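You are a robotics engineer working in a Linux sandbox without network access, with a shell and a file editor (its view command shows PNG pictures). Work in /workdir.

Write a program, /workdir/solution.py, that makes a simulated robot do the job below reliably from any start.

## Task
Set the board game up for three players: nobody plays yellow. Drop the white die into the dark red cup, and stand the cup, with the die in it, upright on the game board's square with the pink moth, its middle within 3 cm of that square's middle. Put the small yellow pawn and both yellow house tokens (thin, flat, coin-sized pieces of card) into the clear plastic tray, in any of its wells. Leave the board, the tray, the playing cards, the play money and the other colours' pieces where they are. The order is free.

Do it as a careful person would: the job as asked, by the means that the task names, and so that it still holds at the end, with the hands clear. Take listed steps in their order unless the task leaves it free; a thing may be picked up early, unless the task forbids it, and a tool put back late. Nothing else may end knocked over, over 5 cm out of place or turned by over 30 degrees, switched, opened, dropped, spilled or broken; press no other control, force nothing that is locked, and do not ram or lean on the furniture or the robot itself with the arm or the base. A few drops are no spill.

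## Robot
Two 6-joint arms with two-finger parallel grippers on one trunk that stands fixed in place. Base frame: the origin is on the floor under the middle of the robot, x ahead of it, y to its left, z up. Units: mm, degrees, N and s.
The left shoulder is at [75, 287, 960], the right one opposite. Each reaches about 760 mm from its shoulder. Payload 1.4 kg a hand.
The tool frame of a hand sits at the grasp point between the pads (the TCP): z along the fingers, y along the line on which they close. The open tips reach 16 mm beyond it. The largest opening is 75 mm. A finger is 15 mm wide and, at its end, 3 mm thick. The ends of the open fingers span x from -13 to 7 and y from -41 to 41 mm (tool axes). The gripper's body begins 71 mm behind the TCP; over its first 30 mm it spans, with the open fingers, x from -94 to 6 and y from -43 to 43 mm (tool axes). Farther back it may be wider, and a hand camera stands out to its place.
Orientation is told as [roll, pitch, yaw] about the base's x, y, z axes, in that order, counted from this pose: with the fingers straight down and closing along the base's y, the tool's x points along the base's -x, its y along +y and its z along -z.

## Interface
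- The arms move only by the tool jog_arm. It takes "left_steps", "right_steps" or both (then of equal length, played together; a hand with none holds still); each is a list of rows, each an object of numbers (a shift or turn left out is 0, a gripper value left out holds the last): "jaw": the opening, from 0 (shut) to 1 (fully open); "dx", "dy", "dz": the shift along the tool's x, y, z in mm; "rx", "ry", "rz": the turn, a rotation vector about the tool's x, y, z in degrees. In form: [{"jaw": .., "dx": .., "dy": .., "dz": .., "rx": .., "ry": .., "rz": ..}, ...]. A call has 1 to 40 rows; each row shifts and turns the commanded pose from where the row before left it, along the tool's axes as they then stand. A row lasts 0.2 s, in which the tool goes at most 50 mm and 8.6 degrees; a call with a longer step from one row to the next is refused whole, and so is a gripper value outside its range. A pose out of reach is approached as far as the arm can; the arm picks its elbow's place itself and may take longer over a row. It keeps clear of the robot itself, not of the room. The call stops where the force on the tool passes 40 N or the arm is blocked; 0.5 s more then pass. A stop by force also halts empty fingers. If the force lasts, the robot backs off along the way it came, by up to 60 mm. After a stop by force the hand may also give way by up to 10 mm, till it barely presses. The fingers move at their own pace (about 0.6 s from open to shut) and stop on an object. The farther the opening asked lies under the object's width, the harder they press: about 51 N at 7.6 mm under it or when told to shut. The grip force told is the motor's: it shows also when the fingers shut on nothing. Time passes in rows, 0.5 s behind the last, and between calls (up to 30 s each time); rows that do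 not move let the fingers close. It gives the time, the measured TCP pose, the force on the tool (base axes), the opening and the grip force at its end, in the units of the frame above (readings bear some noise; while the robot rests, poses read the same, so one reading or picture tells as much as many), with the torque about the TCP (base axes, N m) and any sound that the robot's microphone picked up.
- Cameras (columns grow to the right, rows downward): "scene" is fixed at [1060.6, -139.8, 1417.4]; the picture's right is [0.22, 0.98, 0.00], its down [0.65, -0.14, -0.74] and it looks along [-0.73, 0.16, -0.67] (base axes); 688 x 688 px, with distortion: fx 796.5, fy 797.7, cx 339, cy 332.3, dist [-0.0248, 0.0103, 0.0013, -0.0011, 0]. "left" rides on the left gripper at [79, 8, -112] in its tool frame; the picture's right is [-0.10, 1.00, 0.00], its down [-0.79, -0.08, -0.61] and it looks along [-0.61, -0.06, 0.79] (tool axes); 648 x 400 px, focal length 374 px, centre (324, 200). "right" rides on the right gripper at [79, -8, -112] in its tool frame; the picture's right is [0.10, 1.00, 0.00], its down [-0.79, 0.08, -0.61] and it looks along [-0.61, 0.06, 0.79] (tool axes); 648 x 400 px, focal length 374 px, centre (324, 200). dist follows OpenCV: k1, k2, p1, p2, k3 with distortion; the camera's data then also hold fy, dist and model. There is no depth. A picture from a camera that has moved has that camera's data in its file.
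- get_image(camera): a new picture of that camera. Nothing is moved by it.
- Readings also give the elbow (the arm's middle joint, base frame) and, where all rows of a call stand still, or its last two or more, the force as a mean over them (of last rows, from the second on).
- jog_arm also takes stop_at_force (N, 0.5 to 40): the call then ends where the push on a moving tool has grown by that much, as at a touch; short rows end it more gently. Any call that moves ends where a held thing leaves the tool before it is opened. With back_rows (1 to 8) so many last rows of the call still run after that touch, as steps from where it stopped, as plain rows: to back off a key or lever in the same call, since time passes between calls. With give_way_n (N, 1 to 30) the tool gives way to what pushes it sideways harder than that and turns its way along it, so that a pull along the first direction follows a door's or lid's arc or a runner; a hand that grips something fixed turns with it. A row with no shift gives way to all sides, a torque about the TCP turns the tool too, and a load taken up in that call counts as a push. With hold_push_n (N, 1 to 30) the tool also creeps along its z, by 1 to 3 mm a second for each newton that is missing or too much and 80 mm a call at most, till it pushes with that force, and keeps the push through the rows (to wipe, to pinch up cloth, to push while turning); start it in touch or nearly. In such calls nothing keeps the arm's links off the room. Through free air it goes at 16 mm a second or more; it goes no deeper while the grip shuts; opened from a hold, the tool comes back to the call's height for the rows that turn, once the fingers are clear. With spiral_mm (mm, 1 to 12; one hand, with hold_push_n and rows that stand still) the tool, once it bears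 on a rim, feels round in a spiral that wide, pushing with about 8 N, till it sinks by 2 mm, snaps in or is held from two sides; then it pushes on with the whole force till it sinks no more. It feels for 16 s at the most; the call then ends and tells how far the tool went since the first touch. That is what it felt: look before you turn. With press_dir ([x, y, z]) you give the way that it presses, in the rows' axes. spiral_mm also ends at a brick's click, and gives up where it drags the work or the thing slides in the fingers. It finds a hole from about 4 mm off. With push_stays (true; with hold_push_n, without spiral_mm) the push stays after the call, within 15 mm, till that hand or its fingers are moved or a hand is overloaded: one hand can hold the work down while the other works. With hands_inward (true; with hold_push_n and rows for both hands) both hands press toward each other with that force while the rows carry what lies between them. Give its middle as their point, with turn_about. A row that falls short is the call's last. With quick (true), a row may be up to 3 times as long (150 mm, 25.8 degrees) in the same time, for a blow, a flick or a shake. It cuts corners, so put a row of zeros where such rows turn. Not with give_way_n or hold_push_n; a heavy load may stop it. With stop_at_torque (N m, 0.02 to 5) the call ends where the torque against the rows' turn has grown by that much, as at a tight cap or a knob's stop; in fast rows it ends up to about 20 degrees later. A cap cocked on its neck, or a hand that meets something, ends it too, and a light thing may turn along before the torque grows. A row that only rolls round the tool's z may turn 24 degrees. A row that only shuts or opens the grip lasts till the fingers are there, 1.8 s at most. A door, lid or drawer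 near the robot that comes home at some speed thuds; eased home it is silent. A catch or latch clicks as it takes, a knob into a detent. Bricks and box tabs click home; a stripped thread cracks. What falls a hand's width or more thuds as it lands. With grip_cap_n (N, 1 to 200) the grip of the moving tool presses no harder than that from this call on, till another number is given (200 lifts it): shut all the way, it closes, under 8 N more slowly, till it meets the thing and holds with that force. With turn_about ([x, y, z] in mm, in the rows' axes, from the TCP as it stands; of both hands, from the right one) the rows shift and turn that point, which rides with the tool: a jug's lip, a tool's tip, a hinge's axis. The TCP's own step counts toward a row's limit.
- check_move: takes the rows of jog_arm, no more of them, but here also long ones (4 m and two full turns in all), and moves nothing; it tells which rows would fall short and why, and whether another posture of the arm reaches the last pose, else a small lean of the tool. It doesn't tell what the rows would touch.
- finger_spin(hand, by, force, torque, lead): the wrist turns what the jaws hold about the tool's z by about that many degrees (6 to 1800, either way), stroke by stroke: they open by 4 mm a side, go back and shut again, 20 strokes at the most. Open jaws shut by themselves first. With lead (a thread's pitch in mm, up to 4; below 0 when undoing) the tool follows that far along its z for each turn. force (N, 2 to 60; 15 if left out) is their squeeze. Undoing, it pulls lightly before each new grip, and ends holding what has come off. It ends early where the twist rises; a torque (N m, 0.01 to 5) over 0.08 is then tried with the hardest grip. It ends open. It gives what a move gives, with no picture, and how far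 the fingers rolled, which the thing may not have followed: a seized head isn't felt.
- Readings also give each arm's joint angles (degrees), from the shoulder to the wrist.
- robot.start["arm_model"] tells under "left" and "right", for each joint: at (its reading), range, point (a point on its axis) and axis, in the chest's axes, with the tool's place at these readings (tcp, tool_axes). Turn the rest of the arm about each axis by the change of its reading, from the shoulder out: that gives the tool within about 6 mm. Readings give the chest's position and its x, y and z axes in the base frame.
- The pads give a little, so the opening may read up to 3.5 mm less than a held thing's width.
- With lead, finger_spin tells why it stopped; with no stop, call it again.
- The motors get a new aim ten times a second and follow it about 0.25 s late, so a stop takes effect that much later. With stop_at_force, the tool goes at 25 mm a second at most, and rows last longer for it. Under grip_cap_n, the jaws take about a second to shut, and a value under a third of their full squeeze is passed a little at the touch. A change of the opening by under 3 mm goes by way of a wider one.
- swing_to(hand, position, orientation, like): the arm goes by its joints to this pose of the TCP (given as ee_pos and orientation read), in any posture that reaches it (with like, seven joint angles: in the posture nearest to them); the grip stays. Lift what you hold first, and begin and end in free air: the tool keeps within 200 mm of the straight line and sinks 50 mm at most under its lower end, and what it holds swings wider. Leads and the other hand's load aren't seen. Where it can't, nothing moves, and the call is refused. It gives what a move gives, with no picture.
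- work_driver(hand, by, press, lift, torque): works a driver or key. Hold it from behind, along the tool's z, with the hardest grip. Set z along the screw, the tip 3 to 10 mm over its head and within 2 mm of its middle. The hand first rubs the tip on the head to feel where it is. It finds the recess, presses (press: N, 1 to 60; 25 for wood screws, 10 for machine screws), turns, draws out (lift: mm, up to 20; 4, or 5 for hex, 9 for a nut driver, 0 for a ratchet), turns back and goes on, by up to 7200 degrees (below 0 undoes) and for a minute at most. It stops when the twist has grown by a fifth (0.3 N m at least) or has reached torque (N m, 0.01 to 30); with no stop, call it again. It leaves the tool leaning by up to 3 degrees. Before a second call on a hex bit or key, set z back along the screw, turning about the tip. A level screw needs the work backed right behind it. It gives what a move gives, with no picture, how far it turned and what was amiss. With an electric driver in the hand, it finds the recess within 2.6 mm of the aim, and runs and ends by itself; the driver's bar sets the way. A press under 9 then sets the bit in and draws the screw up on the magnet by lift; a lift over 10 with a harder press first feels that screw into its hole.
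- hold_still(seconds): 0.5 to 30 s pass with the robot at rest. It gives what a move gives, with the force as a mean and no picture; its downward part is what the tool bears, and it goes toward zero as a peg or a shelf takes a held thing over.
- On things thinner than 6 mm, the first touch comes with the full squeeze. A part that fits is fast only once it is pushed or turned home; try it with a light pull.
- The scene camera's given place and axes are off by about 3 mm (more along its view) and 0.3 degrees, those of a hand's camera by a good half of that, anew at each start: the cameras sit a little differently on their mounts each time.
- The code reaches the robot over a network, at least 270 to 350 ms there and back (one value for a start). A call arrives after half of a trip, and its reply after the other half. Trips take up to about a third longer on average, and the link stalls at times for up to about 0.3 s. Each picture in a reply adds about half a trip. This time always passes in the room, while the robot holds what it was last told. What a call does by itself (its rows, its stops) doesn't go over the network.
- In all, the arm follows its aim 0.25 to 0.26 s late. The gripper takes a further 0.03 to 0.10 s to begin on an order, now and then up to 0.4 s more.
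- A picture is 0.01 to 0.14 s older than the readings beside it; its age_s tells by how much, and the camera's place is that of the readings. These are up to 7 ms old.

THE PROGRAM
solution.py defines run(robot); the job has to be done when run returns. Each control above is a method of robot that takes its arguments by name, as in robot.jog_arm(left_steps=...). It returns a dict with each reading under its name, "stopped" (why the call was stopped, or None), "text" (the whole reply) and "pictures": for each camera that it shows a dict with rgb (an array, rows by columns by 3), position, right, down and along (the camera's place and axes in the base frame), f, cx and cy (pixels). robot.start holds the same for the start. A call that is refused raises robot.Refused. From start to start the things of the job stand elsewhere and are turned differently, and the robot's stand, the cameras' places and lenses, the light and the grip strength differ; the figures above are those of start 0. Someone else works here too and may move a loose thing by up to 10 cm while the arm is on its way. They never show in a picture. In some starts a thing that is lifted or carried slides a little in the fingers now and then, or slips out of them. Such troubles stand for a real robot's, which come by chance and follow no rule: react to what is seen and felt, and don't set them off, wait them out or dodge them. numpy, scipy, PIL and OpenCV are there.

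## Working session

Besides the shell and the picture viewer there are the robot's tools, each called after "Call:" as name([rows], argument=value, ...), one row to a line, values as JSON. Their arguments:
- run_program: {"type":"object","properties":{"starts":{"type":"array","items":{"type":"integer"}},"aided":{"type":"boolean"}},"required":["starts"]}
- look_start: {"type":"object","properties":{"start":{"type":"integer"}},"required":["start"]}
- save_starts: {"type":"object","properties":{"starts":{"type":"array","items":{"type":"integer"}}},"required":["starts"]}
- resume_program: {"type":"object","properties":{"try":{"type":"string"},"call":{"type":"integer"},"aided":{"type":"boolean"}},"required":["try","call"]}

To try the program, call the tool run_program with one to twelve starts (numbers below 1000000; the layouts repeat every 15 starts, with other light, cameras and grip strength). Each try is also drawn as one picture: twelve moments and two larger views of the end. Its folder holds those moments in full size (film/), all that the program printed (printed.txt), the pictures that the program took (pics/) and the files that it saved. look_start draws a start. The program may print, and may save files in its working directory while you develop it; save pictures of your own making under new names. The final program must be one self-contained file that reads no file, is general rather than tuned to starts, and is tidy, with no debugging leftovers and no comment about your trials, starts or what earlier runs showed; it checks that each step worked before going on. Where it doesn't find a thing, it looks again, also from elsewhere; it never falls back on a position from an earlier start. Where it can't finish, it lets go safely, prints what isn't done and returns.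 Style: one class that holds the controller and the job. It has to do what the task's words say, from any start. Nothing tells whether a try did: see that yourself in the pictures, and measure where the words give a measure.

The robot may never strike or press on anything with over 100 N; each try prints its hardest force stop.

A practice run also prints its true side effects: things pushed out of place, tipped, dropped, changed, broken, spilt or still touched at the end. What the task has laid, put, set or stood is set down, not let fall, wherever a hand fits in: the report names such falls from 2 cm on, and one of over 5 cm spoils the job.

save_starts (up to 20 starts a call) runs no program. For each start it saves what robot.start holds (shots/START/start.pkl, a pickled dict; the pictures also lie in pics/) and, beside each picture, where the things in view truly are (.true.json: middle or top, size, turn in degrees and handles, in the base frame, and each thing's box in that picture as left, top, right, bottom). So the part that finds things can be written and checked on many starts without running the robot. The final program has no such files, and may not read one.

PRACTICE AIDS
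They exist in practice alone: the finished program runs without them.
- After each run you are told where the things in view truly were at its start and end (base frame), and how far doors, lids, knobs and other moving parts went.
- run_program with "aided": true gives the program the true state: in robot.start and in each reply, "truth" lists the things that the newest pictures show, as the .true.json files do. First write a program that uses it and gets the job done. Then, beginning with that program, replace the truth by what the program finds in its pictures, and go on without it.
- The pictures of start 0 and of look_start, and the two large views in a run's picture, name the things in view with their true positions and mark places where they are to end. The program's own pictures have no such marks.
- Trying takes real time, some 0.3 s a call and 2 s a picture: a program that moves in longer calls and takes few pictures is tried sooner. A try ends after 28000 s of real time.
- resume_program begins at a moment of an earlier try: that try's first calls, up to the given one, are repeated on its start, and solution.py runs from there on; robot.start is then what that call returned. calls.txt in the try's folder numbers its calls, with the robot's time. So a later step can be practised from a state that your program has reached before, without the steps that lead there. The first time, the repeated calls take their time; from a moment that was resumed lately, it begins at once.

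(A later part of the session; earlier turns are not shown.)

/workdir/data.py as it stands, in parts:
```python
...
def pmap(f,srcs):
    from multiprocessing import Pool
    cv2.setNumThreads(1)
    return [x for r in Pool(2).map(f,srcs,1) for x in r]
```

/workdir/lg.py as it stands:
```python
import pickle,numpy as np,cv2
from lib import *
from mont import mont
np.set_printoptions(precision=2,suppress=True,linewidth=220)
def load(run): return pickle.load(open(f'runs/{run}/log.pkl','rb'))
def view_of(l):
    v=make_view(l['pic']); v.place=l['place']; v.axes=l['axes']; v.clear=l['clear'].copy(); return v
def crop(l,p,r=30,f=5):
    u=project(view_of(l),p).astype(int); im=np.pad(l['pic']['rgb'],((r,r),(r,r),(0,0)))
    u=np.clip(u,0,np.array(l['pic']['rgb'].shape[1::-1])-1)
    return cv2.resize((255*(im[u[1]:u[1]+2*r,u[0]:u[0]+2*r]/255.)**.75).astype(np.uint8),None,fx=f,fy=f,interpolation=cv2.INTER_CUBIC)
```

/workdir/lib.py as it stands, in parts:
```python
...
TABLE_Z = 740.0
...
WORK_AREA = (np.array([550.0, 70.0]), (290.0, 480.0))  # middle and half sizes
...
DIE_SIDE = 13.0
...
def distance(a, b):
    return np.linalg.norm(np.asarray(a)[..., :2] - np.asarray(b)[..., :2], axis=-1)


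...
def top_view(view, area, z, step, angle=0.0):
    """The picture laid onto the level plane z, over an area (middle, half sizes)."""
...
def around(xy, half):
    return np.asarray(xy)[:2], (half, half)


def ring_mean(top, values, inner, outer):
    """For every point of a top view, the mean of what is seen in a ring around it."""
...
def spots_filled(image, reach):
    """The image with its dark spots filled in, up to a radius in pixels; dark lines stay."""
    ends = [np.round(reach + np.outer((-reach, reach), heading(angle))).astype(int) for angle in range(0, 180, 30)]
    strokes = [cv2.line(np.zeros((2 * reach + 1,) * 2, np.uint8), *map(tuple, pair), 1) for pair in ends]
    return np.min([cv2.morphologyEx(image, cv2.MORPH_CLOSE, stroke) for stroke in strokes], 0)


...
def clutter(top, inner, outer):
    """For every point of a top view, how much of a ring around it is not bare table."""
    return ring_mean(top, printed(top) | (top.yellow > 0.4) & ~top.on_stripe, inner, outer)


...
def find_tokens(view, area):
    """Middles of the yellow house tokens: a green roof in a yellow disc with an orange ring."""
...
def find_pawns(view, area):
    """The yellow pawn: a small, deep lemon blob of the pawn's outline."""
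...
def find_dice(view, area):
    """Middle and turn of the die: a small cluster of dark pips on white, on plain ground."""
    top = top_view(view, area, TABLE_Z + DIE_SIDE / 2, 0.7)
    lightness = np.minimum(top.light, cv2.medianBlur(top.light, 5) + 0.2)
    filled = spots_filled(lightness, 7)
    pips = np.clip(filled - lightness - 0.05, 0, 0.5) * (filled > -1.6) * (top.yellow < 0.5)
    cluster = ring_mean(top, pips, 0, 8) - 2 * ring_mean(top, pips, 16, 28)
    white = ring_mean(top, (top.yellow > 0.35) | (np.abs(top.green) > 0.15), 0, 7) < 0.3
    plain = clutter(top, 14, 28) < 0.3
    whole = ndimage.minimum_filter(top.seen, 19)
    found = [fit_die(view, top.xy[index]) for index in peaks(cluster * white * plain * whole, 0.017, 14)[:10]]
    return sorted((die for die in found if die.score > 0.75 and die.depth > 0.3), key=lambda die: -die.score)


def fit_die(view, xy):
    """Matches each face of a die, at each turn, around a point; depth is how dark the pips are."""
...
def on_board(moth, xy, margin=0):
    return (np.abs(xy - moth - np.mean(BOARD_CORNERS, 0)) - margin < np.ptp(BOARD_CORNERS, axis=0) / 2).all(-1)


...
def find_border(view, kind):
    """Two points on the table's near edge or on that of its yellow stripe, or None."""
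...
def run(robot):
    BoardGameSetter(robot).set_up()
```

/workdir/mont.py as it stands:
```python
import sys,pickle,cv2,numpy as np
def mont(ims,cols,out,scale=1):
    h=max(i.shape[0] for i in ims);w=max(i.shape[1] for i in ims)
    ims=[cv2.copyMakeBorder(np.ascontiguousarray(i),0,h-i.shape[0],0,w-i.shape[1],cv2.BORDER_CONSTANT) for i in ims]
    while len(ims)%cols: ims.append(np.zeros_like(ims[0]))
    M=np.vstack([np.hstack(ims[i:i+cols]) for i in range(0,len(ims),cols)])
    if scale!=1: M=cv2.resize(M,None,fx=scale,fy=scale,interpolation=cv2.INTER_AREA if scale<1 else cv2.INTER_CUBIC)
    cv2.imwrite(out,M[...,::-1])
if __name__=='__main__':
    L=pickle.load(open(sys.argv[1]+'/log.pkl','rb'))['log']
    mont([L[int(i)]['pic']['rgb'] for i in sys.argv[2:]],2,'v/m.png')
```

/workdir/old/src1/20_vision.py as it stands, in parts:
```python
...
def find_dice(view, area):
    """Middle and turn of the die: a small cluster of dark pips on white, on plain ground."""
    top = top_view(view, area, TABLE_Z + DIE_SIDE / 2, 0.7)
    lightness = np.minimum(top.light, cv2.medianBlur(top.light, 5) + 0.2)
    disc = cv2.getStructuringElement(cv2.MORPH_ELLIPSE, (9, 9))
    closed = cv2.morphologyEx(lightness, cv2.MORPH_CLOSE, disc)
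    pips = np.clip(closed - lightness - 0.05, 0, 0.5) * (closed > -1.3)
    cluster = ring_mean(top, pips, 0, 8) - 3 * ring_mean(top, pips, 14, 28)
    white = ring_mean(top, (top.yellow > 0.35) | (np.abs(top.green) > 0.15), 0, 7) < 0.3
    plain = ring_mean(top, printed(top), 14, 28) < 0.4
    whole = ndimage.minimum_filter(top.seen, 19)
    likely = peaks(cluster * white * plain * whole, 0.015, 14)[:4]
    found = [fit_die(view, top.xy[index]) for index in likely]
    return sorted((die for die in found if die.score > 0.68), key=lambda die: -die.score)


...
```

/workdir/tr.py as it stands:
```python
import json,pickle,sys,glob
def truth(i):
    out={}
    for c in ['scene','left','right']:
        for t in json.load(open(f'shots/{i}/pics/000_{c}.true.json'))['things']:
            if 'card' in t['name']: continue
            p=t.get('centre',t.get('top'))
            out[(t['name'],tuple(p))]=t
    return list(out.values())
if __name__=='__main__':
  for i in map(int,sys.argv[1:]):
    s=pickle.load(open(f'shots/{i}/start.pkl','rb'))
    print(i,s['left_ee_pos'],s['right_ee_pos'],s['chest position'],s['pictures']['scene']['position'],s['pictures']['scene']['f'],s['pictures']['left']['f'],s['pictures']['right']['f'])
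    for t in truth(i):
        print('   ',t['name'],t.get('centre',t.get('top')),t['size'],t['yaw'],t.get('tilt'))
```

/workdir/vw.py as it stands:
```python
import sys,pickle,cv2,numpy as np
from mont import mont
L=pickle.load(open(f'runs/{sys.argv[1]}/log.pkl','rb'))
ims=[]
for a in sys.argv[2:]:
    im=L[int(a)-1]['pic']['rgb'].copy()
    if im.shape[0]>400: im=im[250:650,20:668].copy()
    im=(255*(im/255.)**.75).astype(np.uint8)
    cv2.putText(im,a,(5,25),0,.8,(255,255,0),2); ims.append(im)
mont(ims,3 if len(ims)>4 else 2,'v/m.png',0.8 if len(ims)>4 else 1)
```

View /workdir/v/m.png

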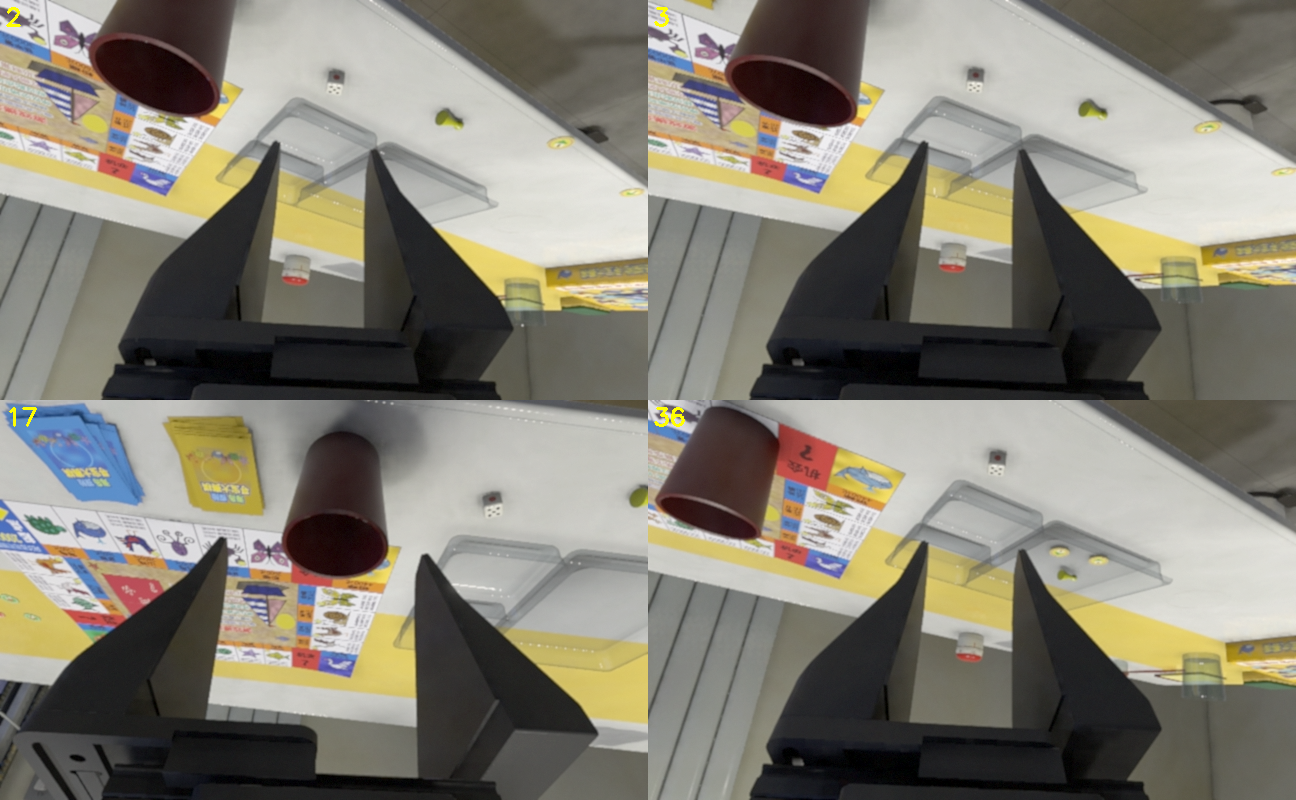

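```bash
cd /workdir && cat > t16.py <<'E'
from lg import *
import lib
L=load('031_start132')
for i in (2,3,4,7,17,18,36,37,21,31):
    l=L[i-1]; v=view_of(l); v.stripe_x=570
    die=[p for k,p in l['things'] if k=='die'][0]
    top=top_view(v,around(die,60),TABLE_Z+DIE_SIDE/2,0.7)
    lightness = np.minimum(top.light, cv2.medianBlur(top.light, 5) + 0.2)
    filled = spots_filled(lightness, 7)
    pips = np.clip(filled - lightness - 0.05, 0, 0.5) * (filled > -1.6) * (top.yellow < 0.5)
    cluster = ring_mean(top, pips, 0, 8) - 2 * ring_mean(top, pips, 16, 28)
    m=distance(top.xy,die)<20
    idx=np.unravel_index((cluster*m).argmax(),m.shape)
    whole = ndimage.minimum_filter(top.seen, 19)
    f=fit_die(v,top.xy[idx])
    d=distance(die,v.place); h=v.place[2]-TABLE_Z
    print(i,die,top.xy[idx],'cl',round(cluster[idx],3),'whole',whole[idx],'clut',clutter(top,14,28)[idx].round(2),'fit',f.xy,round(f.score,2),round(f.depth,2),'cam',v.place, 'ratio',round(d/h,2), [ (x.xy,round(x.score,2)) for x in find_dice(v,around(die,200))])
E
python t16.py; cat runs/031_start129/dev.txt | sed -n 20,200p
```

```text
2 [441.5 -52.2] [447.1 -39.6] cl 0.036 whole True clut 0.0 fit [449.1 -39.6] 0.89 0.31 cam [ 238.1 -156.   931.2] ratio 1.19 [(array([449.1, -39.6]), np.float64(0.89))]
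3 [436.11 -49.35] [431.91 -50.05] cl 0.041 whole True clut 0.0 fit [436.31 -48.45] 0.86 0.26 cam [ 233.85 -154.68  929.03] ratio 1.21 []
4 [436.08 -48.47] [430.48 -50.57] cl 0.042 whole True clut 0.0 fit [435.68 -48.17] 0.85 0.26 cam [ 232.38 -152.82  928.73] ratio 1.21 []
7 [435.22 -48.47] [428.92 -50.57] cl 0.045 whole True clut -0.0 fit [433.32 -48.57] 0.79 0.25 cam [ 229.64 -146.47  934.69] ratio 1.17 []
17 [434.88 -49.4 ] [436.28 -49.4 ] cl 0.046 whole True clut 0.0 fit [437.88 -49.  ] 0.81 0.31 cam [ 262.34 -164.96  963.81] ratio 0.93 [(array([437.88, -49.  ]), np.float64(0.81))]
18 [435.62 -50.55] [440.52 -49.85] cl 0.056 whole True clut 0.0 fit [441.72 -49.85] 0.87 0.43 cam [ 309.22 -169.17  939.03] ratio 0.87 [(array([441.72, -49.85]), np.float64(0.87))]
36 [443.67 -54.37] [442.97 -52.27] cl 0.04 whole True clut 0.0 fit [444.57 -51.87] 0.87 0.28 cam [ 237.31 -150.31  930.47] ratio 1.19 []
37 [443.67 -54.39] [444.37 -53.69] cl 0.038 whole True clut 0.0 fit [445.57 -53.29] 0.84 0.27 cam [ 241.47 -156.7   931.53] ratio 1.18 []
21 [438.5  -52.77] [439.2  -51.37] cl 0.091 whole True clut 0.0 fit [436.8  -49.37] 0.88 0.93 cam [279.5 155.7 999.9] ratio 1.01 [(array([436.8 , -49.37]), np.float64(0.88)), (array([ 570.1 , -103.97]), np.float64(0.81))]
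31 [443.85 -54.29] [443.15 -55.69] cl 0.101 whole True clut 0.0 fit [441.95 -54.89] 0.9 1.0 cam [ 328.52   57.21 1001.01] ratio 0.61 [(array([441.95, -54.89]), np.float64(0.9))]
  peek True
[7 scene t=64.7] 
     moth[ 491. -181.] s1.00 | tray[568. 166.]175 s0.81 | token[400. 201.] s0.86 | token[394. 319.] s0.54 | pawn[373.  91.]90 s0.90 | cup[ 397. -105.] s0.94   unseen: [] 5.1s
== pick cup
[8 right t=73.4] [ 349. -105.  880.    0.  -17.   -1.]
     cup[398. -98.] s0.92   unseen: ['moth', 'tray', 'token', 'token', 'pawn'] 2.2s
[9 right t=78.8] [396. -96. 856.   0. -19.  -0.]
     cup[399. -96.] s0.88   unseen: ['moth', 'tray', 'token', 'token', 'pawn'] 2.3s
  lower right [395.1 -96.  798.9   0.  -18.    0. ] miss [ 1.4  0.3  1.8  0.2 -0.2  0.1] lag [ 1.5  0.7  4.5  0.2 -0.4  0.2] True
  grip right 75.0 -> 62.0 slide [0.2 0.1]
  carried cup [ 487.3 -178.7  818.2    0.6  -17.5   -0.4] w 62.0 62.0
[10 scene t=95.2] 
     moth[ 492. -178.] s1.00   unseen: ['tray', 'token', 'token', 'pawn'] 0.7s
  lower right [ 488.  -178.   801.7    0.   -18.     0. ] miss [-1.1 -0.8 -0.7 -0.   0.2 -0. ] lag [ 0.7 -0.4  2.6  0.2 -0.  -0.2] True
  touch [ 4.1 -0.3 -2.   0.1 -1.1 -0.1] lag 10.6
  grip right 62.0 -> 74.9 slide [-1.9  0.1]
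[11 scene t=114.1] 
     moth[ 492. -178.] s1.00 | tray[569. 169.]175 s0.81 | token[401. 204.] s0.86 | token[395. 323.] s0.55 | pawn[374.  95.]90 s0.90 | cup[ 492. -187.] s0.95   unseen: [] 5.0s
== pick token
[12 left t=122.7] [380. 203. 885.   2.   1.   0.]
     token[401. 208.] s0.97 | token[395. 327.] s0.99 | pawn[374.  97.]90 s0.90   unseen: ['moth', 'tray', 'cup'] 1.5s
[13 left t=128.4] [399. 207. 789.   0.  -1.   0.]
     token[400. 209.] s1.28 | token[393. 329.] s1.29 | pawn[374.  98.]91 s0.95   unseen: ['moth', 'tray', 'cup'] 2.1s
  lower left [396.5 209.2 756.    0.    0.    0. ] miss [-0.7  0.4  0.2  0.1  0.  -0.1] lag [ 3.1 -2.   5.2  0.2 -0.9 -0.1] True
  touch [ 0.3 -0.  -1.2 -0.  -0.1 -0. ] lag 14.0
  seat [-0.28, -0.13, -0.15] roll 0.6 pitch 0 yaw 0 F [3.7, -2.0, 6.4]
  grip left 38.5 -> 19.6 slide [0.3 0.5]
STOP stopped in row 7 (left hand): the held thing left the tool; the commanded pose is now the measured one
Setback: a move ended early: stopped in row 7 (left hand): the held thing left the tool; the commanded pose is now the measured one.
  grip left 14.9 -> 25.0 slide [ 0.1 -0.2]
[14 scene t=164.0] 
     moth[ 492. -176.] s1.00 | tray[569. 174.]175 s0.78 | token[394. 329.] s1.29 | pawn[374.  98.]91 s0.95 | cup[ 492. -185.] s0.96 | token[455. 180.] s0.58   unseen: [] 5.6s
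== pick token
[15 left t=173.1] [372. 329. 886.   1.   1.   0.]
     token[393. 330.] s0.98 | token[455. 180.] s0.87   unseen: ['moth', 'tray', 'pawn', 'cup'] 2.1s
[16 left t=179.5] [392. 331. 789.   0.  -1.  -0.]
     token[393. 330.] s1.24 | token[455. 181.] s1.00   unseen: ['moth', 'tray', 'pawn', 'cup'] 2.0s
  lower left [388.8 330.5 756.    0.    0.    0. ] miss [ 0.9  0.4  2.7 -0.1  0.  -0.3] lag [ 4.5  0.7 13.9  0.5 -0.5 -0.3] True
  touch [ 0.   0.  -0.6 -0.   0.   0. ] lag 18.3
  seat [-0.24, -0.13, -0.08] roll 0.7 pitch 0 yaw 0 F [2.3, -0.6, 9.4]
  grip left 38.0 -> 19.3 slide [-0.2  0. ]
  carried token [518.7 159.3 796.8   1.4 -19.7  -1.1] w 19.3 19.3
[17 scene t=206.0] 
     tray[568. 175.]175 s0.73   unseen: ['moth', 'pawn', 'cup', 'token'] 1.9s
  lower left [517.9 153.8 767.1   0.  -20.    0. ] miss [ 2.2 -2.   1.1 -0.1 -0.3 -0. ] lag [ 5.6 -0.4  7.9 -0.1 -1.1  0. ] True
  grip left 19.3 -> 29.4 slide [ 0.2 -0.4]
[18 left t=216.8] [518. 154. 803.   0. -19.  -0.]
     token[530. 154.] s0.94   unseen: ['moth', 'tray', 'pawn', 'cup', 'token'] 2.2s
[19 scene t=225.5] 
     moth[ 492. -177.] s1.00 | tray[569. 175.]174 s0.80 | pawn[373.  98.]91 s0.95 | cup[ 492. -186.] s0.96 | token[455. 180.] s1.00 | token[530. 157.] s0.94   unseen: [] 6.3s
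== pick token
[20 left t=236.2] [379. 185. 876.   3. -23.  -2.]
     token[466. 175.] s0.87 | token[547. 153.] s0.61   unseen: ['moth', 'tray', 'pawn', 'cup', 'token'] 2.0s
Setback: no hand can take the token to its place.
[21 scene t=243.2] 
     moth[ 492. -177.] s1.00 | tray[569. 175.]174 s0.81 | pawn[373.  98.]91 s0.95 | cup[ 492. -186.] s0.96 | token[530. 157.] s0.94 | token[455. 180.] s0.57   unseen: ['token'] 6.5s
== pick pawn
[22 left t=253.7] [357. 105. 881.   4.   0.   1.]
     pawn[374.  97.]90 s0.89   unseen: ['moth', 'tray', 'cup', 'token', 'token', 'token'] 2.1s
[23 left t=259.9] [373.  94. 793.  -0.  -1.  -0.]
     pawn[373.  96.]90 s0.91   unseen: ['moth', 'tray', 'cup', 'token', 'token', 'token'] 2.1s
  lower left [371.4  96.4 756.    0.    0.    0.4] miss [ 0.6 -0.4  1.4  0.  -0.1 -0.2] lag [ 1.2 -2.4  4.9  0.  -0.5 -0.5] True
  touch [ 0.6 -0.1 -2.8 -0.1 -0.1 -0. ] lag 12.1
  grip left 42.5 -> 25.8 slide [0.4 2.9]
  carried pawn [510.1 114.9 798.8  -1.3 -19.9  -0.4] w 25.8 25.6
[24 scene t=278.7] 
     tray[568. 175.]174 s0.75   unseen: ['moth', 'cup', 'token', 'token', 'token'] 1.8s
  lower left [513.5 117.8 767.1   0.  -20.    0. ] miss [ 2.4 -0.1  1.  -0.1 -0.4  0.1] lag [ 2.5 -2.5  6.7 -0.8 -0.9  0. ] True
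  grip left 25.6 -> 35.4 slide [-0.6  1.1]
[25 left t=289.5] [514. 119. 805.   1. -19.  -0.]
     token[530. 157.] s1.02 | pawn[521. 116.]91 s0.90   unseen: ['moth', 'tray', 'cup', 'token', 'token'] 2.1s
[26 scene t=298.1] 
     moth[ 493. -177.] s1.00 | tray[568. 176.]174 s0.81 | cup[ 493. -186.] s0.96 | token[530. 157.] s1.02 | token[455. 179.] s0.57 | pawn[521. 117.]91 s0.90   unseen: ['token'] 6.0s
The game is set up for three players.
```

```bash
cd /workdir && python vw.py 031_start129 14 16 20 21 && cat > t17.py <<'E'
from lg import *
L=load('031_start129')
for i in (15,16,18,20,22,25):
    l=L[i-1]; v=view_of(l); v.stripe_x=570
    print(i,l['pic'].get('age_s'),'stripe',find_border(v,'stripe'),'edge',find_border(v,'edge'),[(t.xy,round(t.score,2)) for t in find_tokens(v,around([450,180],200))],[(t.xy) for t in find_pawns(v,around([450,180],200))])
    print('    ',l['things'])
E
python t17.py; grep -n "" runs/031_start129/calls.txt | sed -n 75,100p | cut -c1-250
```

```text
15 0.038 stripe [[577.19  51.46]
 [582.23 418.34]] edge None [(array([393.2, 334.8]), np.float32(0.98)), (array([453.4, 185.6]), np.float32(0.87))] []
     [('moth', array([ 492.28, -176.21])), ('tray', array([568.64, 174.01])), ('token', array([393.52, 328.96])), ('pawn', array([373.96,  97.82])), ('cup', array([ 492.31, -185.11])), ('token', array([454.85, 179.55]))]
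16 0.049 stripe None edge None [(array([393.4, 333. ]), np.float32(1.24)), (array([456.2, 182. ]), np.float32(1.0))] []
     [('moth', array([ 492.3 , -176.36])), ('tray', array([568.55, 174.29])), ('token', array([393.14, 329.83])), ('pawn', array([373.8,  97.6])), ('cup', array([ 492.29, -185.29])), ('token', array([454.57, 180.06]))]
18 0.036 stripe [[592.91  51.36]
 [591.84 263.84]] edge None [(array([542.8, 155. ]), np.float32(0.88))] []
     [('moth', array([ 492.29, -176.29])), ('tray', array([568.36, 175.  ])), ('pawn', array([373.65,  97.77])), ('cup', array([ 492.28, -185.23])), ('token', array([454.68, 180.56]))]
20 0.028 stripe None edge None [(array([465.6, 175.6]), np.float32(0.88)), (array([551.6, 152.4]), np.float32(0.61))] []
     [('moth', array([ 492.33, -176.89])), ('tray', array([568.85, 174.94])), ('pawn', array([373.44,  97.95])), ('cup', array([ 492.22, -185.81])), ('token', array([455.15, 179.96])), ('token', array([530.35, 156.78]))]
22 0.051 stripe [[578.68 107.88]
 [580.52 366.2 ]] edge [[324.96 -32.31]
 [325.55  92.31]] [] [array([373.16,  94.97])]
     [('moth', array([ 492.32, -176.97])), ('tray', array([568.59, 175.34])), ('pawn', array([373.19,  98.02])), ('cup', array([ 492.2 , -185.89])), ('token', array([530.23, 157.27])), ('token', array([546.61, 153.16])), ('token', array([455.27, 179.54]))]
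25 0.03 stripe [[589.57   9.43]
 [586.99 200.13]] edge None [(array([536.8, 159. ]), np.float32(0.91))] [array([529.55, 115.89])]
     [('moth', array([ 492.79, -177.29])), ('tray', array([568.26, 175.47])), ('cup', array([ 492.67, -186.23])), ('token', array([530.26, 156.94])), ('token', array([547.06, 153.17])), ('token', array([455.35, 179.08]))]
75:75 164.0 s swing_to
76:76 164.4 s get_image
77:77 173.1 s jog_arm
78:78 173.5 s get_image
79:79 177.3 s jog_arm
80:80 179.5 s jog_arm
81:81 179.9 s get_image
82:82 184.2 s jog_arm
83:83 185.9 s jog_arm
84:84 187.2 s jog_arm
85:85 188.5 s jog_arm
86:86 189.7 s jog_arm
87:87 191.6 s jog_arm
88:88 193.1 s jog_arm
89:89 195.0 s jog_arm
90:90 198.7 s jog_arm
91:91 201.0 s jog_arm
92:92 202.6 s jog_arm
93:93 206.0 s jog_arm
94:94 206.4 s get_image
95:95 210.1 s jog_arm
96:96 212.0 s jog_arm
97:97 214.3 s jog_arm
98:98 216.8 s jog_arm
99:99 217.2 s get_image
100:100 221.3 s jog_arm
```

View /workdir/v/m.png

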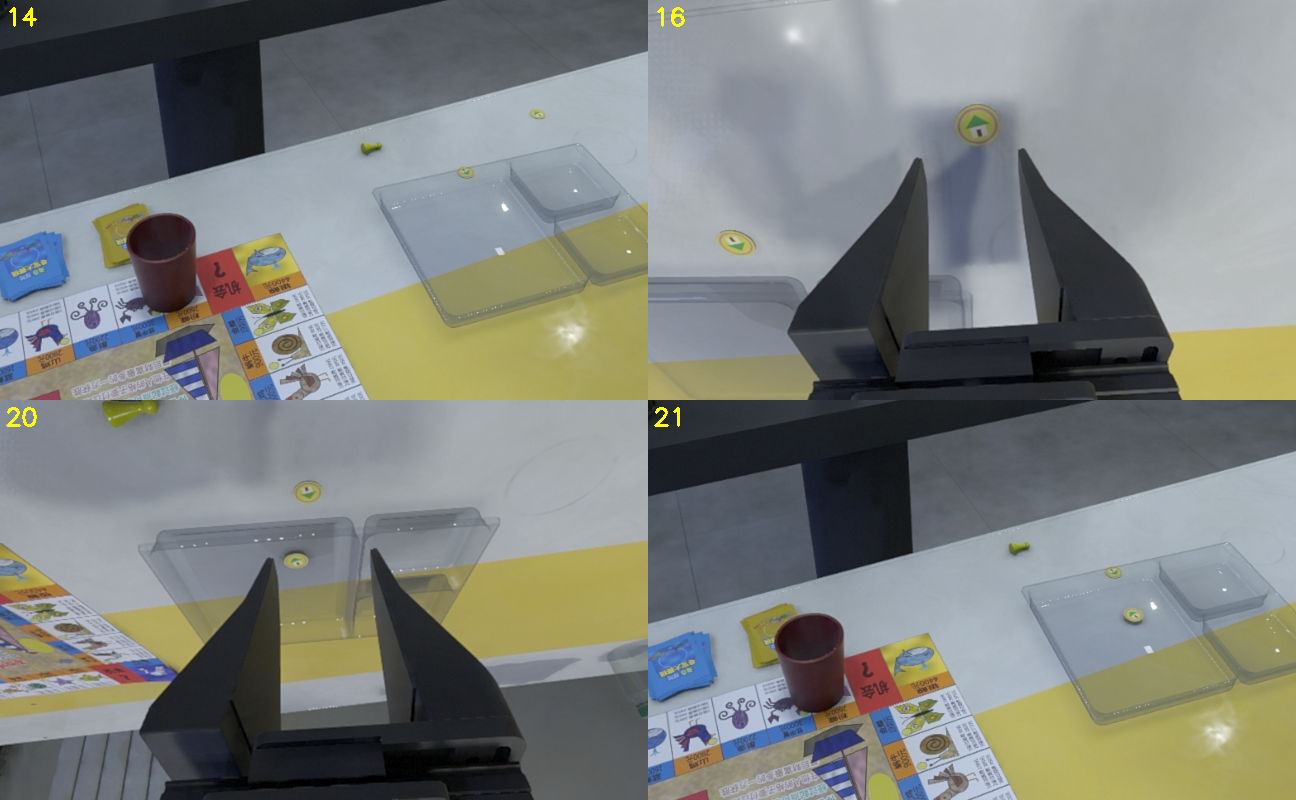

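```bash
cd /workdir && export OMP_NUM_THREADS=1 OPENBLAS_NUM_THREADS=1 && cat > a9.py <<'E'
from lg import *
import re,glob,os
from multiprocessing import Pool
def one(run):
    L=load(run); out=[]
    poses={int(m[1]):np.array(m[2].split(),float) for l in open(f'runs/{run}/dev.txt') for m in [re.match(r'\[(\d+) \w+ t=[\d.]+\] \[(.*)\]',l)] if m}
    sc=[(i,find_border(view_of(l),'stripe')) for i,l in enumerate(L,1) if l['cam']=='scene']
    for i,l in enumerate(L,1):
        if l['cam']=='scene': continue
        v=view_of(l); b=find_border(v,'stripe')
        ref=[s for j,s in sc if j<i and s is not None]
        if b is None or not ref: continue
        ref=ref[-1]; m=b.mean(0); x=np.polyval(np.polyfit(ref[:,1],ref[:,0],1),m[1])
        h=v.place[2]-740; d=m[0]-v.place[0]
        ang=np.degrees(np.arctan2(d,h)-np.arctan2(x-v.place[0],h))
        out.append((run,i,l['cam'],poses[i],m[0]-x,ang))
    return out
runs=[os.path.basename(r) for r in sorted(glob.glob('runs/031_*')+glob.glob('runs/029_*'))]
R=sum(Pool(2).map(one,runs),[])
pickle.dump(R,open('a9.pkl','wb'))
last=None
for r,i,c,p,dx,a in R:
    if (r,c)!=last: print('\n',r[-3:],c[0],end=': '); last=(r,c)
    print(f'{i}[x{p[0]:.0f} p{p[4]:.0f} y{p[5]:.0f}]{a:+.1f}',end=' ')
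E
time python a9.py
```

```text
 111 l: 2[x386 p-6 y40]-0.0 17[x425 p0 y-15]-0.2 22[x409 p-1 y1]-0.1 25[x557 p-29 y0]+0.3 
 112 l: 2[x377 p-0 y-0]-0.7 3[x404 p-11 y-5]+0.4 5[x410 p-19 y-29]+0.7 
 112 r: 6[x423 p8 y-45]+0.1 
 112 l: 12[x449 p-2 y15]-0.2 15[x566 p-29 y-0]+0.6 22[x407 p-2 y0]-0.2 25[x570 p-29 y-0]+0.3 
 113 l: 2[x344 p-12 y-10]-0.2 4[x410 p-19 y-29]+0.6 11[x489 p-0 y-15]-0.8 12[x505 p-1 y-15]+0.1 14[x579 p-29 y-0]+0.3 16[x407 p0 y0]-0.3 19[x596 p-30 y0]+0.1 21[x408 p-1 y0]-0.2 
 114 l: 2[x328 p-0 y0]+2.9 3[x326 p1 y-0]+0.6 
 114 r: 5[x333 p-12 y35]+0.9 8[x402 p8 y104]+0.1 10[x352 p-17 y1]-0.0 
 114 l: 14[x383 p0 y0]+0.2 17[x375 p-0 y-0]-0.3 20[x426 p-6 y-1]+0.5 23[x515 p-19 y0]+1.8 25[x359 p0 y-0]+0.1 28[x333 p-0 y-0]+0.1 29[x370 p-1 y-25]+0.1 32[x552 p-29 y-30]+2.3 
 115 l: 2[x413 p-6 y45]+1.8 4[x379 p0 y-0]+0.0 5[x407 p-6 y45]+0.3 7[x430 p-18 y-30]+0.5 14[x396 p0 y-45]-0.1 17[x558 p-29 y-29]+1.1 19[x436 p-1 y0]-1.0 24[x408 p0 y-0]-0.3 27[x535 p-19 y-0]+0.2 
 116 r: 2[x351 p-6 y90]+0.0 4[x386 p-17 y90]-0.1 5[x386 p7 y105]-0.3 7[x338 p-18 y0]+0.5 
 116 l: 11[x374 p-0 y15]-0.8 14[x496 p-30 y59]-1.0 16[x348 p1 y-0]+0.3 21[x359 p-0 y-0]+0.0 24[x592 p-29 y-0]+0.5 
 117 r: 5[x440 p8 y-45]-0.3 
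 117 l: 11[x366 p-0 y-0]-1.6 14[x370 p1 y-0]+0.0 19[x410 p1 y1]-0.3 
 118 l: 2[x316 p-6 y25]+0.5 4[x395 p-18 y-30]+0.2 
 118 r: 5[x409 p7 y-30]-2.0 
 118 l: 11[x429 p0 y-0]-0.8 12[x447 p-1 y-0]-0.2 14[x465 p-9 y-0]+0.3 16[x380 p-0 y-0]-0.0 19[x484 p-18 y-0]+0.2 21[x355 p1 y0]-0.1 24[x511 p-19 y-0]+0.2 
 119 l: 4[x370 p-18 y-30]+1.4 11[x383 p0 y0]-0.7 14[x480 p-19 y-0]+0.9 16[x379 p0 y-0]-0.2 21[x356 p1 y-0]-0.3 
 120 l: 2[x377 p-0 y-0]+1.3 
 120 r: 3[x404 p-18 y30]-0.6 6[x426 p7 y90]+0.4 
 120 l: 8[x376 p-1 y0]+0.2 9[x373 p1 y0]+0.0 11[x373 p0 y0]-0.2 13[x373 p-1 y0]-0.0 14[x450 p-18 y-2]+0.7 15[x446 p-18 y1]+0.8 
 120 r: 16[x445 p-17 y0]+0.2 
 120 l: 21[x379 p-1 y-0]-0.1 22[x374 p1 y-0]-0.1 25[x410 p-0 y-0]-0.2 30[x389 p0 y-0]-0.0 35[x392 p-6 y0]+0.1 40[x377 p-1 y-0]-0.2 41[x378 p1 y0]-0.1 43[x373 p-0 y0]-0.1 45[x374 p-1 y-0]-0.2 46[x443 p-18 y-2]+0.2 47[x446 p-17 y0]+0.4 
 120 r: 48[x444 p-17 y1]+0.0 
 120 l: 49[x443 p-18 y-0]+0.3 
 120 r: 50[x444 p-18 y1]-0.1 
 120 l: 51[x445 p-19 y0]+0.1 53[x374 p-0 y-0]-0.2 54[x378 p1 y0]-0.1 56[x373 p-0 y-0]-0.1 58[x373 p-1 y0]-0.1 59[x446 p-18 y-2]+0.2 60[x448 p-17 y1]+0.3 
 120 r: 61[x443 p-17 y0]-0.0 
 120 l: 62[x441 p-18 y-0]+0.2 
 120 r: 63[x444 p-18 y1]-0.1 
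 120 l: 64[x442 p-19 y0]+0.1 66[x376 p-0 y-0]-0.1 67[x378 p1 y-0]-0.1 69[x371 p-0 y-0]-0.1 71[x372 p-1 y0]-0.1 72[x447 p-18 y-2]+0.1 73[x449 p-17 y1]+0.3 
 120 r: 74[x445 p-17 y1]+0.0 
 120 l: 75[x441 p-18 y0]+0.2 
 120 r: 76[x445 p-18 y1]-0.1 
 120 l: 77[x439 p-19 y0]+0.1 79[x377 p-1 y-0]-0.1 80[x376 p1 y-0]-0.1 82[x374 p0 y0]-0.1 84[x375 p-1 y0]-0.2 85[x445 p-17 y-2]+0.1 86[x448 p-17 y1]+0.3 
 120 r: 87[x445 p-17 y1]+0.0 
 120 l: 88[x440 p-18 y-0]+0.2 
 120 r: 89[x446 p-18 y1]-0.1 
 120 l: 90[x442 p-19 y0]+0.1 92[x373 p-1 y-0]-0.1 93[x376 p1 y0]-0.1 95[x374 p0 y0]-0.1 97[x373 p-1 y0]-0.1 98[x445 p-17 y-2]+0.1 99[x449 p-18 y1]+0.3 
 120 r: 100[x447 p-17 y1]+0.0 
 120 l: 101[x438 p-18 y-0]+0.2 
 120 r: 102[x446 p-18 y1]-0.1 
 120 l: 103[x439 p-19 y0]+0.1 105[x378 p-0 y-0]-0.1 106[x381 p1 y0]-0.1 108[x373 p-0 y0]-0.1 110[x374 p-1 y-0]-0.1 111[x444 p-18 y-2]+0.1 112[x449 p-17 y0]+0.3 
 120 r: 113[x445 p-17 y0]+0.0 
 120 l: 114[x439 p-18 y-0]+0.1 
 120 r: 115[x445 p-18 y1]-0.0 
 120 l: 116[x440 p-19 y0]+0.1 118[x374 p-0 y-0]-0.1 119[x376 p1 y0]-0.0 121[x370 p0 y0]-0.0 123[x376 p-1 y0]-0.1 124[x446 p-17 y-2]+0.1 125[x447 p-17 y1]+0.3 
 120 r: 126[x447 p-17 y1]-0.0 
 120 l: 127[x442 p-18 y-0]+0.1 
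 120 r: 128[x446 p-18 y1]-0.1 
 120 l: 129[x442 p-19 y0]-0.0 131[x374 p-0 y-0]-0.1 132[x380 p1 y0]-0.0 134[x375 p-0 y0]-0.1 136[x375 p-1 y0]-0.1 137[x450 p-17 y-2]+0.0 138[x448 p-17 y0]+0.2 
 120 r: 139[x445 p-17 y1]+0.0 
 120 l: 140[x443 p-18 y-0]+0.1 
 120 r: 141[x444 p-18 y1]-0.0 
 120 l: 142[x440 p-19 y0]+0.1 
 121 l: 2[x402 p-18 y-14]+2.6 4[x470 p-30 y-30]+0.9 
 121 r: 5[x476 p8 y-75]-0.1 7[x426 p-18 y-0]-0.8 8[x470 p-19 y0]-0.1 
 121 l: 11[x392 p0 y1]-0.4 14[x521 p-19 y-30]+1.2 16[x387 p0 y1]-0.6 24[x405 p0 y1]-0.8 26[x400 p-17 y33]+0.4 29[x561 p-29 y-0]+0.7 
 122 l: 2[x322 p-12 y6]-0.3 4[x361 p-18 y-29]+0.4 
 122 r: 5[x377 p7 y-15]-1.9 7[x315 p-18 y-0]-1.8 
 122 l: 11[x352 p-0 y0]-0.4 14[x487 p-19 y0]+0.2 16[x356 p-0 y0]-0.1 21[x323 p-11 y2]+0.0 24[x534 p-29 y-30]+0.1 
 123 r: 2[x348 p-6 y19]+2.2 
 123 l: 11[x381 p0 y1]-0.2 14[x515 p-19 y-0]+0.4 16[x377 p0 y0]-0.4 19[x504 p-19 y0]+0.1 21[x356 p-0 y1]-0.1 24[x547 p-29 y-0]+0.1 
 124 l: 11[x429 p-1 y1]+0.9 15[x465 p-0 y1]+0.0 20[x438 p-6 y1]+0.2 23[x609 p-28 y-30]+0.5 
 125 l: 4[x391 p-19 y-30]+0.8 
 125 r: 5[x410 p7 y-45]+1.1 7[x346 p-18 y-0]-0.3 8[x394 p-19 y-0]+0.2 
 125 l: 11[x348 p-1 y0]-0.5 14[x528 p-19 y0]+1.2 16[x385 p-0 y0]+0.0 19[x521 p-29 y-0]+0.7 21[x358 p-2 y2]-0.5 23[x359 p-1 y-2]-0.5 
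 126 l: 2[x378 p-6 y40]-0.1 11[x372 p-1 y15]-0.2 16[x425 p-0 y0]-0.4 21[x406 p-1 y1]-0.2 
 127 l: 2[x407 p-12 y-5]+0.0 4[x409 p-19 y-29]+0.6 
 127 r: 5[x424 p7 y-45]+0.0 
 127 l: 11[x451 p-2 y15]-0.5 14[x567 p-29 y-0]+0.7 16[x370 p1 y0]-0.5 21[x409 p-2 y2]-0.2 24[x573 p-29 y-0]+0.2 
 128 l: 2[x350 p-12 y-9]-0.5 4[x412 p-18 y-29]+0.2 11[x485 p-1 y0]-0.8 12[x502 p-1 y0]+0.2 14[x575 p-29 y0]-0.1 16[x405 p0 y0]-0.3 19[x433 p-0 y0]-0.2 22[x595 p-29 y-0]-0.1 24[x405 p-0 y0]-0.2 
 129 l: 2[x349 p-5 y35]+3.0 4[x398 p-18 y-30]+0.3 5[x396 p-19 y-30]-0.0 
 129 r: 6[x409 p8 y-30]-1.2 
 129 l: 12[x380 p1 y0]+0.2 15[x372 p1 y0]-0.1 18[x518 p-19 y-0]+1.8 22[x357 p0 y1]-0.2 25[x514 p-19 y-0]+1.1 
 130 l: 2[x408 p-6 y45]+2.1 4[x424 p-18 y-30]+1.0 11[x395 p1 y-45]+0.2 14[x560 p-29 y-30]+1.2 16[x438 p-1 y1]-1.5 21[x410 p1 y-0]-0.3 
 131 r: 2[x340 p-6 y90]+1.3 
 131 l: 4[x326 p-0 y0]-0.6 9[x389 p-19 y0]+0.0 
 131 r: 12[x346 p-17 y-0]-0.0 13[x393 p-19 y-0]+0.2 
 131 l: 16[x371 p-0 y15]-0.1 19[x497 p-30 y59]-1.1 21[x342 p0 y0]+0.4 24[x397 p-1 y1]+0.0 27[x482 p-19 y-0]-0.0 29[x354 p-1 y1]-0.1 32[x591 p-29 y-0]-0.1 
 132 l: 26[x366 p1 y1]-0.2 31[x404 p2 y1]-0.3 34[x559 p-29 y-0]+0.3 
real	1m35.341s
user	2m28.626s
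sys	0m25.849s
```

```bash
cd /workdir && cat t11.py; echo ----; cat t9c.py; echo ----; cat data.py; ls runs | cut -c1-3 | uniq -c | tr '\n' ' '; ls runs/031_start129
```

```text
import t9
from t9 import *
def cands(view, area):
    return [dict(rank=r,xy=d.xy,yaw=d.yaw,score=d.score,depth=d.depth,inner=0,outer=0,near=0,white=0,c1=0,c2=0) for r,d in enumerate(find_dice(view,area))]
t9.cands=cands
if __name__=='__main__':
    A=pmap(t9.one,list(EXTRA)+RUNS+SHOTS); pickle.dump(A,open('t9.pkl','wb'))
----
from data import *
A=pickle.load(open('t9.pkl','rb'))
def onboard(xy,m):
    o=xy-m[:2]; return ((o>np.min(BOARD_CORNERS,0))&(o<np.max(BOARD_CORNERS,0))).all()
for cam in ('scene','hand'):
    H=[];M=[];F=[]
    for a in A:
        if (a['cam']=='scene')!=(cam=='scene'): continue
        t=[c for c in a['c'] if a['die'] is not None and distance(c['xy'],a['die'])<25]
        if t: H.append((a,max(t,key=lambda c:c['score'])))
        elif a['vis']: M.append(a['name'])
        F+=[(a,c) for c in a['c'] if (a['die'] is None or distance(c['xy'],a['die'])>=25) and c['xy'][0]>a['m'][0]-185 and not a['held']]
    f=lambda a,c:f"{a['name']} s{c['score']:.2f} {(c['xy']-a['m'][:2]).round()}"
    print(cam,'hits',len(H),'sure',sum(c['score']>=0.78 for a,c in H),'miss',M)
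    print(' lowest',[f(*h) for h in sorted(H,key=lambda h:h[1]['score'])[:8]])
    print(' far',[(a['name'],(c['xy']-a['die'][:2]).round()) for a,c in sorted(H,key=lambda h:-distance(h[1]['xy'],h[0]['die']))[:8]])
    print(' false on board',[f(*h) for h in sorted(F,key=lambda h:-h[1]['score']) if onboard(h[1]['xy'],h[0]['m'])][:6])
    F=[h for h in F if not onboard(h[1]['xy'],h[0]['m'])]
    print(' false',len(F),[f(*h) for h in sorted(F,key=lambda h:-h[1]['score'])[:14]])
----
# all pictures with truth: (name, view, truth list, moth place, camera)
import glob,os,pickle,numpy as np
from lg import *
from tr import truth
NAMES=dict(token='yellow house token',pawn='yellow pawn',die='die',cup='dice cup',moth='pink moth square',tray='clear game tray')
def P(t): return np.array(t.get('centre',t.get('top')))
def tl(l): return l['truth']['things'] if isinstance(l['truth'],dict) else l['truth']
def items(src):
    if src.isdigit():
        s=pickle.load(open(f'shots/{src}/start.pkl','rb')); v=make_view(s['pictures']['scene']); T=truth(int(src))
        m=P([t for t in T if t['name']==NAMES['moth']][0]); v.stripe_x=m[0]+84.5
        yield f'{src}',v,T,m,'scene',WORK_AREA
    else:
        L=load(src); m=P([t for t in tl(L[0]) if t['name']==NAMES['moth']][0])
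        for i,l in enumerate(L[:34]):
            v=view_of(l); v.stripe_x=m[0]+84.5
            yield f"{src.replace('_start','/')}#{i+1}{l['cam'][0]}",v,tl(l),m,l['cam'],WORK_AREA if l['cam']=='scene' else around(v.place+v.axes[:,2]*130,220)
RUNS=[os.path.basename(os.path.dirname(f)) for p in ('009','011','016') for f in sorted(glob.glob(f'runs/{p}*/log.pkl'))]
SHOTS=sorted(os.listdir('shots'),key=int)
def pmap(f,srcs):
    from multiprocessing import Pool
    cv2.setNumThreads(1)
    return [x for r in Pool(2).map(f,srcs,1) for x in r]
      1 002       3 003       1 004       3 005       2 006       1 007       2 008       3 009       2 010       6 011       2 012       2 013       2 014       2 015       6 016       6 019       1 020       1 021       2 022       4 023       1 024       2 025       2 026       6 027       4 028      10 029       2 030      12 031 calls.txt
dev.txt
film
film.png
log.pkl
pics
printed.txt
solution.py
```

```bash
cd /workdir && export OMP_NUM_THREADS=1 OPENBLAS_NUM_THREADS=1 && cat > t18.py <<'E'
from data import *
import lib,inspect,re
src=inspect.getsource(lib.find_dice).replace('die.score > 0.75 and die.depth > 0.3','die.score > 0.68')
exec(src)
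def one(run):
    L=load(run); out=[]
    for i,l in enumerate(L[:36],1):
        if l['cam']=='scene' and i>12: continue
        K=dict(l['things']) if i>1 else dict(L[1]['things'])
        v=view_of(l); m=K.get('moth'); 
        if m is None: continue
        v.stripe_x=m[0]+84.5
        for d in find_dice(v,WORK_AREA if l['cam']=='scene' else around(v.place+v.axes[:,2]*130,220)):
            if on_board(m,d.xy,8) or d.xy[0]<m[0]-185: continue
            out.append((run[-3:],i,l['cam'][0],'die' in K and distance(K['die'],d.xy)<28,round(d.score,2),round(d.depth,2),d.xy.round()))
    return out
R=pmap(one,[os.path.basename(r) for r in sorted(glob.glob('runs/031_*')+glob.glob('runs/029_*')+glob.glob('runs/027_*'))])
pickle.dump(R,open('t18.pkl','wb'))
for sc in (True,False):
    S=[r for r in R if (r[2]=='s')==sc]
    print('scene' if sc else 'hand','true n',sum(r[3] for r in S))
    print(' low depth',[(r[0],r[1],float(r[4]),float(r[5])) for r in sorted((r for r in S if r[3]),key=lambda r:r[5])[:14]])
    print(' low score',[(r[0],r[1],float(r[4]),float(r[5])) for r in sorted((r for r in S if r[3]),key=lambda r:r[4])[:10]])
    print(' false',[(r[0],r[1],float(r[4]),float(r[5]),r[6].tolist()) for r in sorted((r for r in S if not r[3]),key=lambda r:-r[4])[:25]])
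E
time python t18.py
```

```text
scene true n 25
 low depth [('132', 1, 0.86, 0.41), ('132', 6, 0.87, 0.42), ('132', 11, 0.86, 0.42), ('108', 1, 0.81, 0.43), ('115', 1, 0.82, 0.47), ('129', 1, 0.81, 0.5), ('126', 1, 0.86, 0.52), ('127', 1, 0.83, 0.55), ('102', 1, 0.85, 0.58), ('123', 1, 0.87, 0.63), ('109', 1, 0.81, 0.68), ('124', 1, 0.77, 0.72), ('117', 1, 0.83, 0.73), ('130', 1, 0.86, 0.76)]
 low score [('119', 9, 0.77, 1.05), ('124', 1, 0.77, 0.72), ('125', 1, 0.78, 1.01), ('108', 1, 0.81, 0.43), ('109', 1, 0.81, 0.68), ('113', 1, 0.81, 0.96), ('118', 1, 0.81, 0.94), ('129', 1, 0.81, 0.5), ('115', 1, 0.82, 0.47), ('117', 1, 0.83, 0.73)]
 false [('106', 5, 0.87, 0.74, [462.0, 6.0]), ('115', 3, 0.83, 0.48, [432.0, 15.0]), ('109', 4, 0.81, 0.67, [449.0, 35.0]), ('109', 7, 0.81, 0.68, [448.0, 36.0]), ('111', 1, 0.81, 0.74, [409.0, 31.0]), ('110', 12, 0.77, 0.97, [334.0, -29.0]), ('112', 7, 0.77, 0.75, [496.0, -181.0]), ('112', 10, 0.77, 1.36, [445.0, -171.0]), ('113', 6, 0.77, 0.12, [398.0, 445.0]), ('113', 9, 0.77, 0.12, [399.0, 447.0]), ('113', 10, 0.77, 0.12, [398.0, 447.0]), ('115', 1, 0.77, 1.08, [370.0, 230.0]), ('115', 3, 0.77, 1.13, [369.0, 224.0]), ('115', 12, 0.77, 1.09, [366.0, 225.0]), ('118', 9, 0.77, 0.86, [367.0, -171.0]), ('127', 1, 0.77, 0.63, [378.0, 324.0]), ('127', 6, 0.77, 0.6, [375.0, 314.0]), ('127', 9, 0.77, 0.56, [374.0, 315.0]), ('127', 10, 0.77, 0.59, [375.0, 316.0]), ('130', 6, 0.77, 0.31, [484.0, -174.0]), ('110', 4, 0.76, 0.97, [332.0, -35.0]), ('110', 9, 0.76, 0.98, [333.0, -34.0]), ('112', 1, 0.76, 0.53, [452.0, 100.0]), ('113', 1, 0.76, 0.12, [394.0, 447.0]), ('115', 9, 0.76, 1.07, [366.0, 222.0])]
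hand true n 83
 low depth [('132', 5, 0.8, 0.23), ('132', 15, 0.8, 0.23), ('132', 12, 0.83, 0.24), ('132', 3, 0.85, 0.25), ('132', 7, 0.78, 0.25), ('132', 8, 0.85, 0.25), ('132', 4, 0.85, 0.26), ('132', 9, 0.84, 0.26), ('132', 10, 0.86, 0.26), ('132', 13, 0.82, 0.26), ('132', 14, 0.83, 0.26), ('132', 36, 0.87, 0.28), ('132', 2, 0.89, 0.3), ('132', 17, 0.83, 0.31)]
 low score [('132', 22, 0.69, 0.85), ('131', 8, 0.77, 0.77), ('107', 2, 0.78, 0.52), ('131', 6, 0.78, 0.67), ('132', 7, 0.78, 0.25), ('102', 3, 0.79, 0.61), ('131', 5, 0.8, 0.56), ('132', 5, 0.8, 0.23), ('132', 15, 0.8, 0.23), ('132', 13, 0.82, 0.26)]
 false [('114', 2, 0.93, 0.63, [385.0, 14.0]), ('111', 2, 0.91, 0.82, [407.0, 25.0]), ('111', 3, 0.9, 0.92, [409.0, 30.0]), ('115', 4, 0.89, 0.5, [431.0, 15.0]), ('131', 4, 0.88, 0.74, [341.0, -20.0]), ('110', 2, 0.84, 0.54, [331.0, -43.0]), ('110', 24, 0.83, 0.42, [334.0, -29.0]), ('110', 7, 0.82, 0.55, [334.0, -33.0]), ('112', 2, 0.82, 0.7, [450.0, 82.0]), ('119', 8, 0.8, 0.34, [445.0, -253.0]), ('119', 7, 0.79, 0.29, [428.0, -327.0]), ('115', 8, 0.78, 0.46, [634.0, -47.0]), ('119', 5, 0.78, 0.39, [446.0, -259.0]), ('121', 7, 0.77, 0.3, [583.0, 59.0]), ('126', 2, 0.77, 0.29, [606.0, 180.0]), ('109', 14, 0.75, 0.46, [552.0, -255.0]), ('106', 9, 0.74, 0.22, [502.0, -253.0]), ('115', 8, 0.74, 0.44, [595.0, -48.0]), ('119', 7, 0.74, 0.29, [433.0, -254.0]), ('121', 7, 0.74, 0.4, [496.0, -320.0]), ('131', 4, 0.74, 0.41, [437.0, -202.0]), ('106', 13, 0.73, 0.25, [488.0, -330.0]), ('106', 15, 0.73, 0.7, [416.0, -537.0]), ('107', 7, 0.73, 0.57, [453.0, -253.0]), ('113', 22, 0.73, 0.37, [546.0, 227.0])]
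real	3m50.996s
user	7m0.606s
sys	0m28.007s
```

```bash
cd /workdir && cat > t19.py <<'E'
from data import *
R=pickle.load(open('t18.pkl','rb'))
F=sorted((r for r in R if not r[3] and r[2]!='s'),key=lambda r:-r[4])[:18]+sorted((r for r in R if not r[3] and r[2]=='s'),key=lambda r:-r[4])[:14]
ims=[];C={}
for r in F:
    run=os.path.basename(sorted(glob.glob(f'runs/0[23]*_start{r[0]}'))[-1])
    L=C.setdefault(run,None) or load(run); C[run]=L
    im=crop(L[r[1]-1],np.r_[r[6],750],*((30,3) if r[2]!='s' else (15,6))).copy()
    cv2.putText(im,f'{r[0]}#{r[1]}{r[2]} {r[4]:.2f} {r[5]:.2f}',(2,14),0,.45,(255,0,0),1); ims.append(im)
mont(ims,8,'v/m.png',1)
E
python t19.py
```

```text
Traceback (most recent call last):
  File "/workdir/t19.py", line 8, in <module>
    im=crop(L[r[1]-1],np.r_[r[6],750],*((30,3) if r[2]!='s' else (15,6))).copy()
            ~^^^^^^^^
IndexError: list index out of range
```

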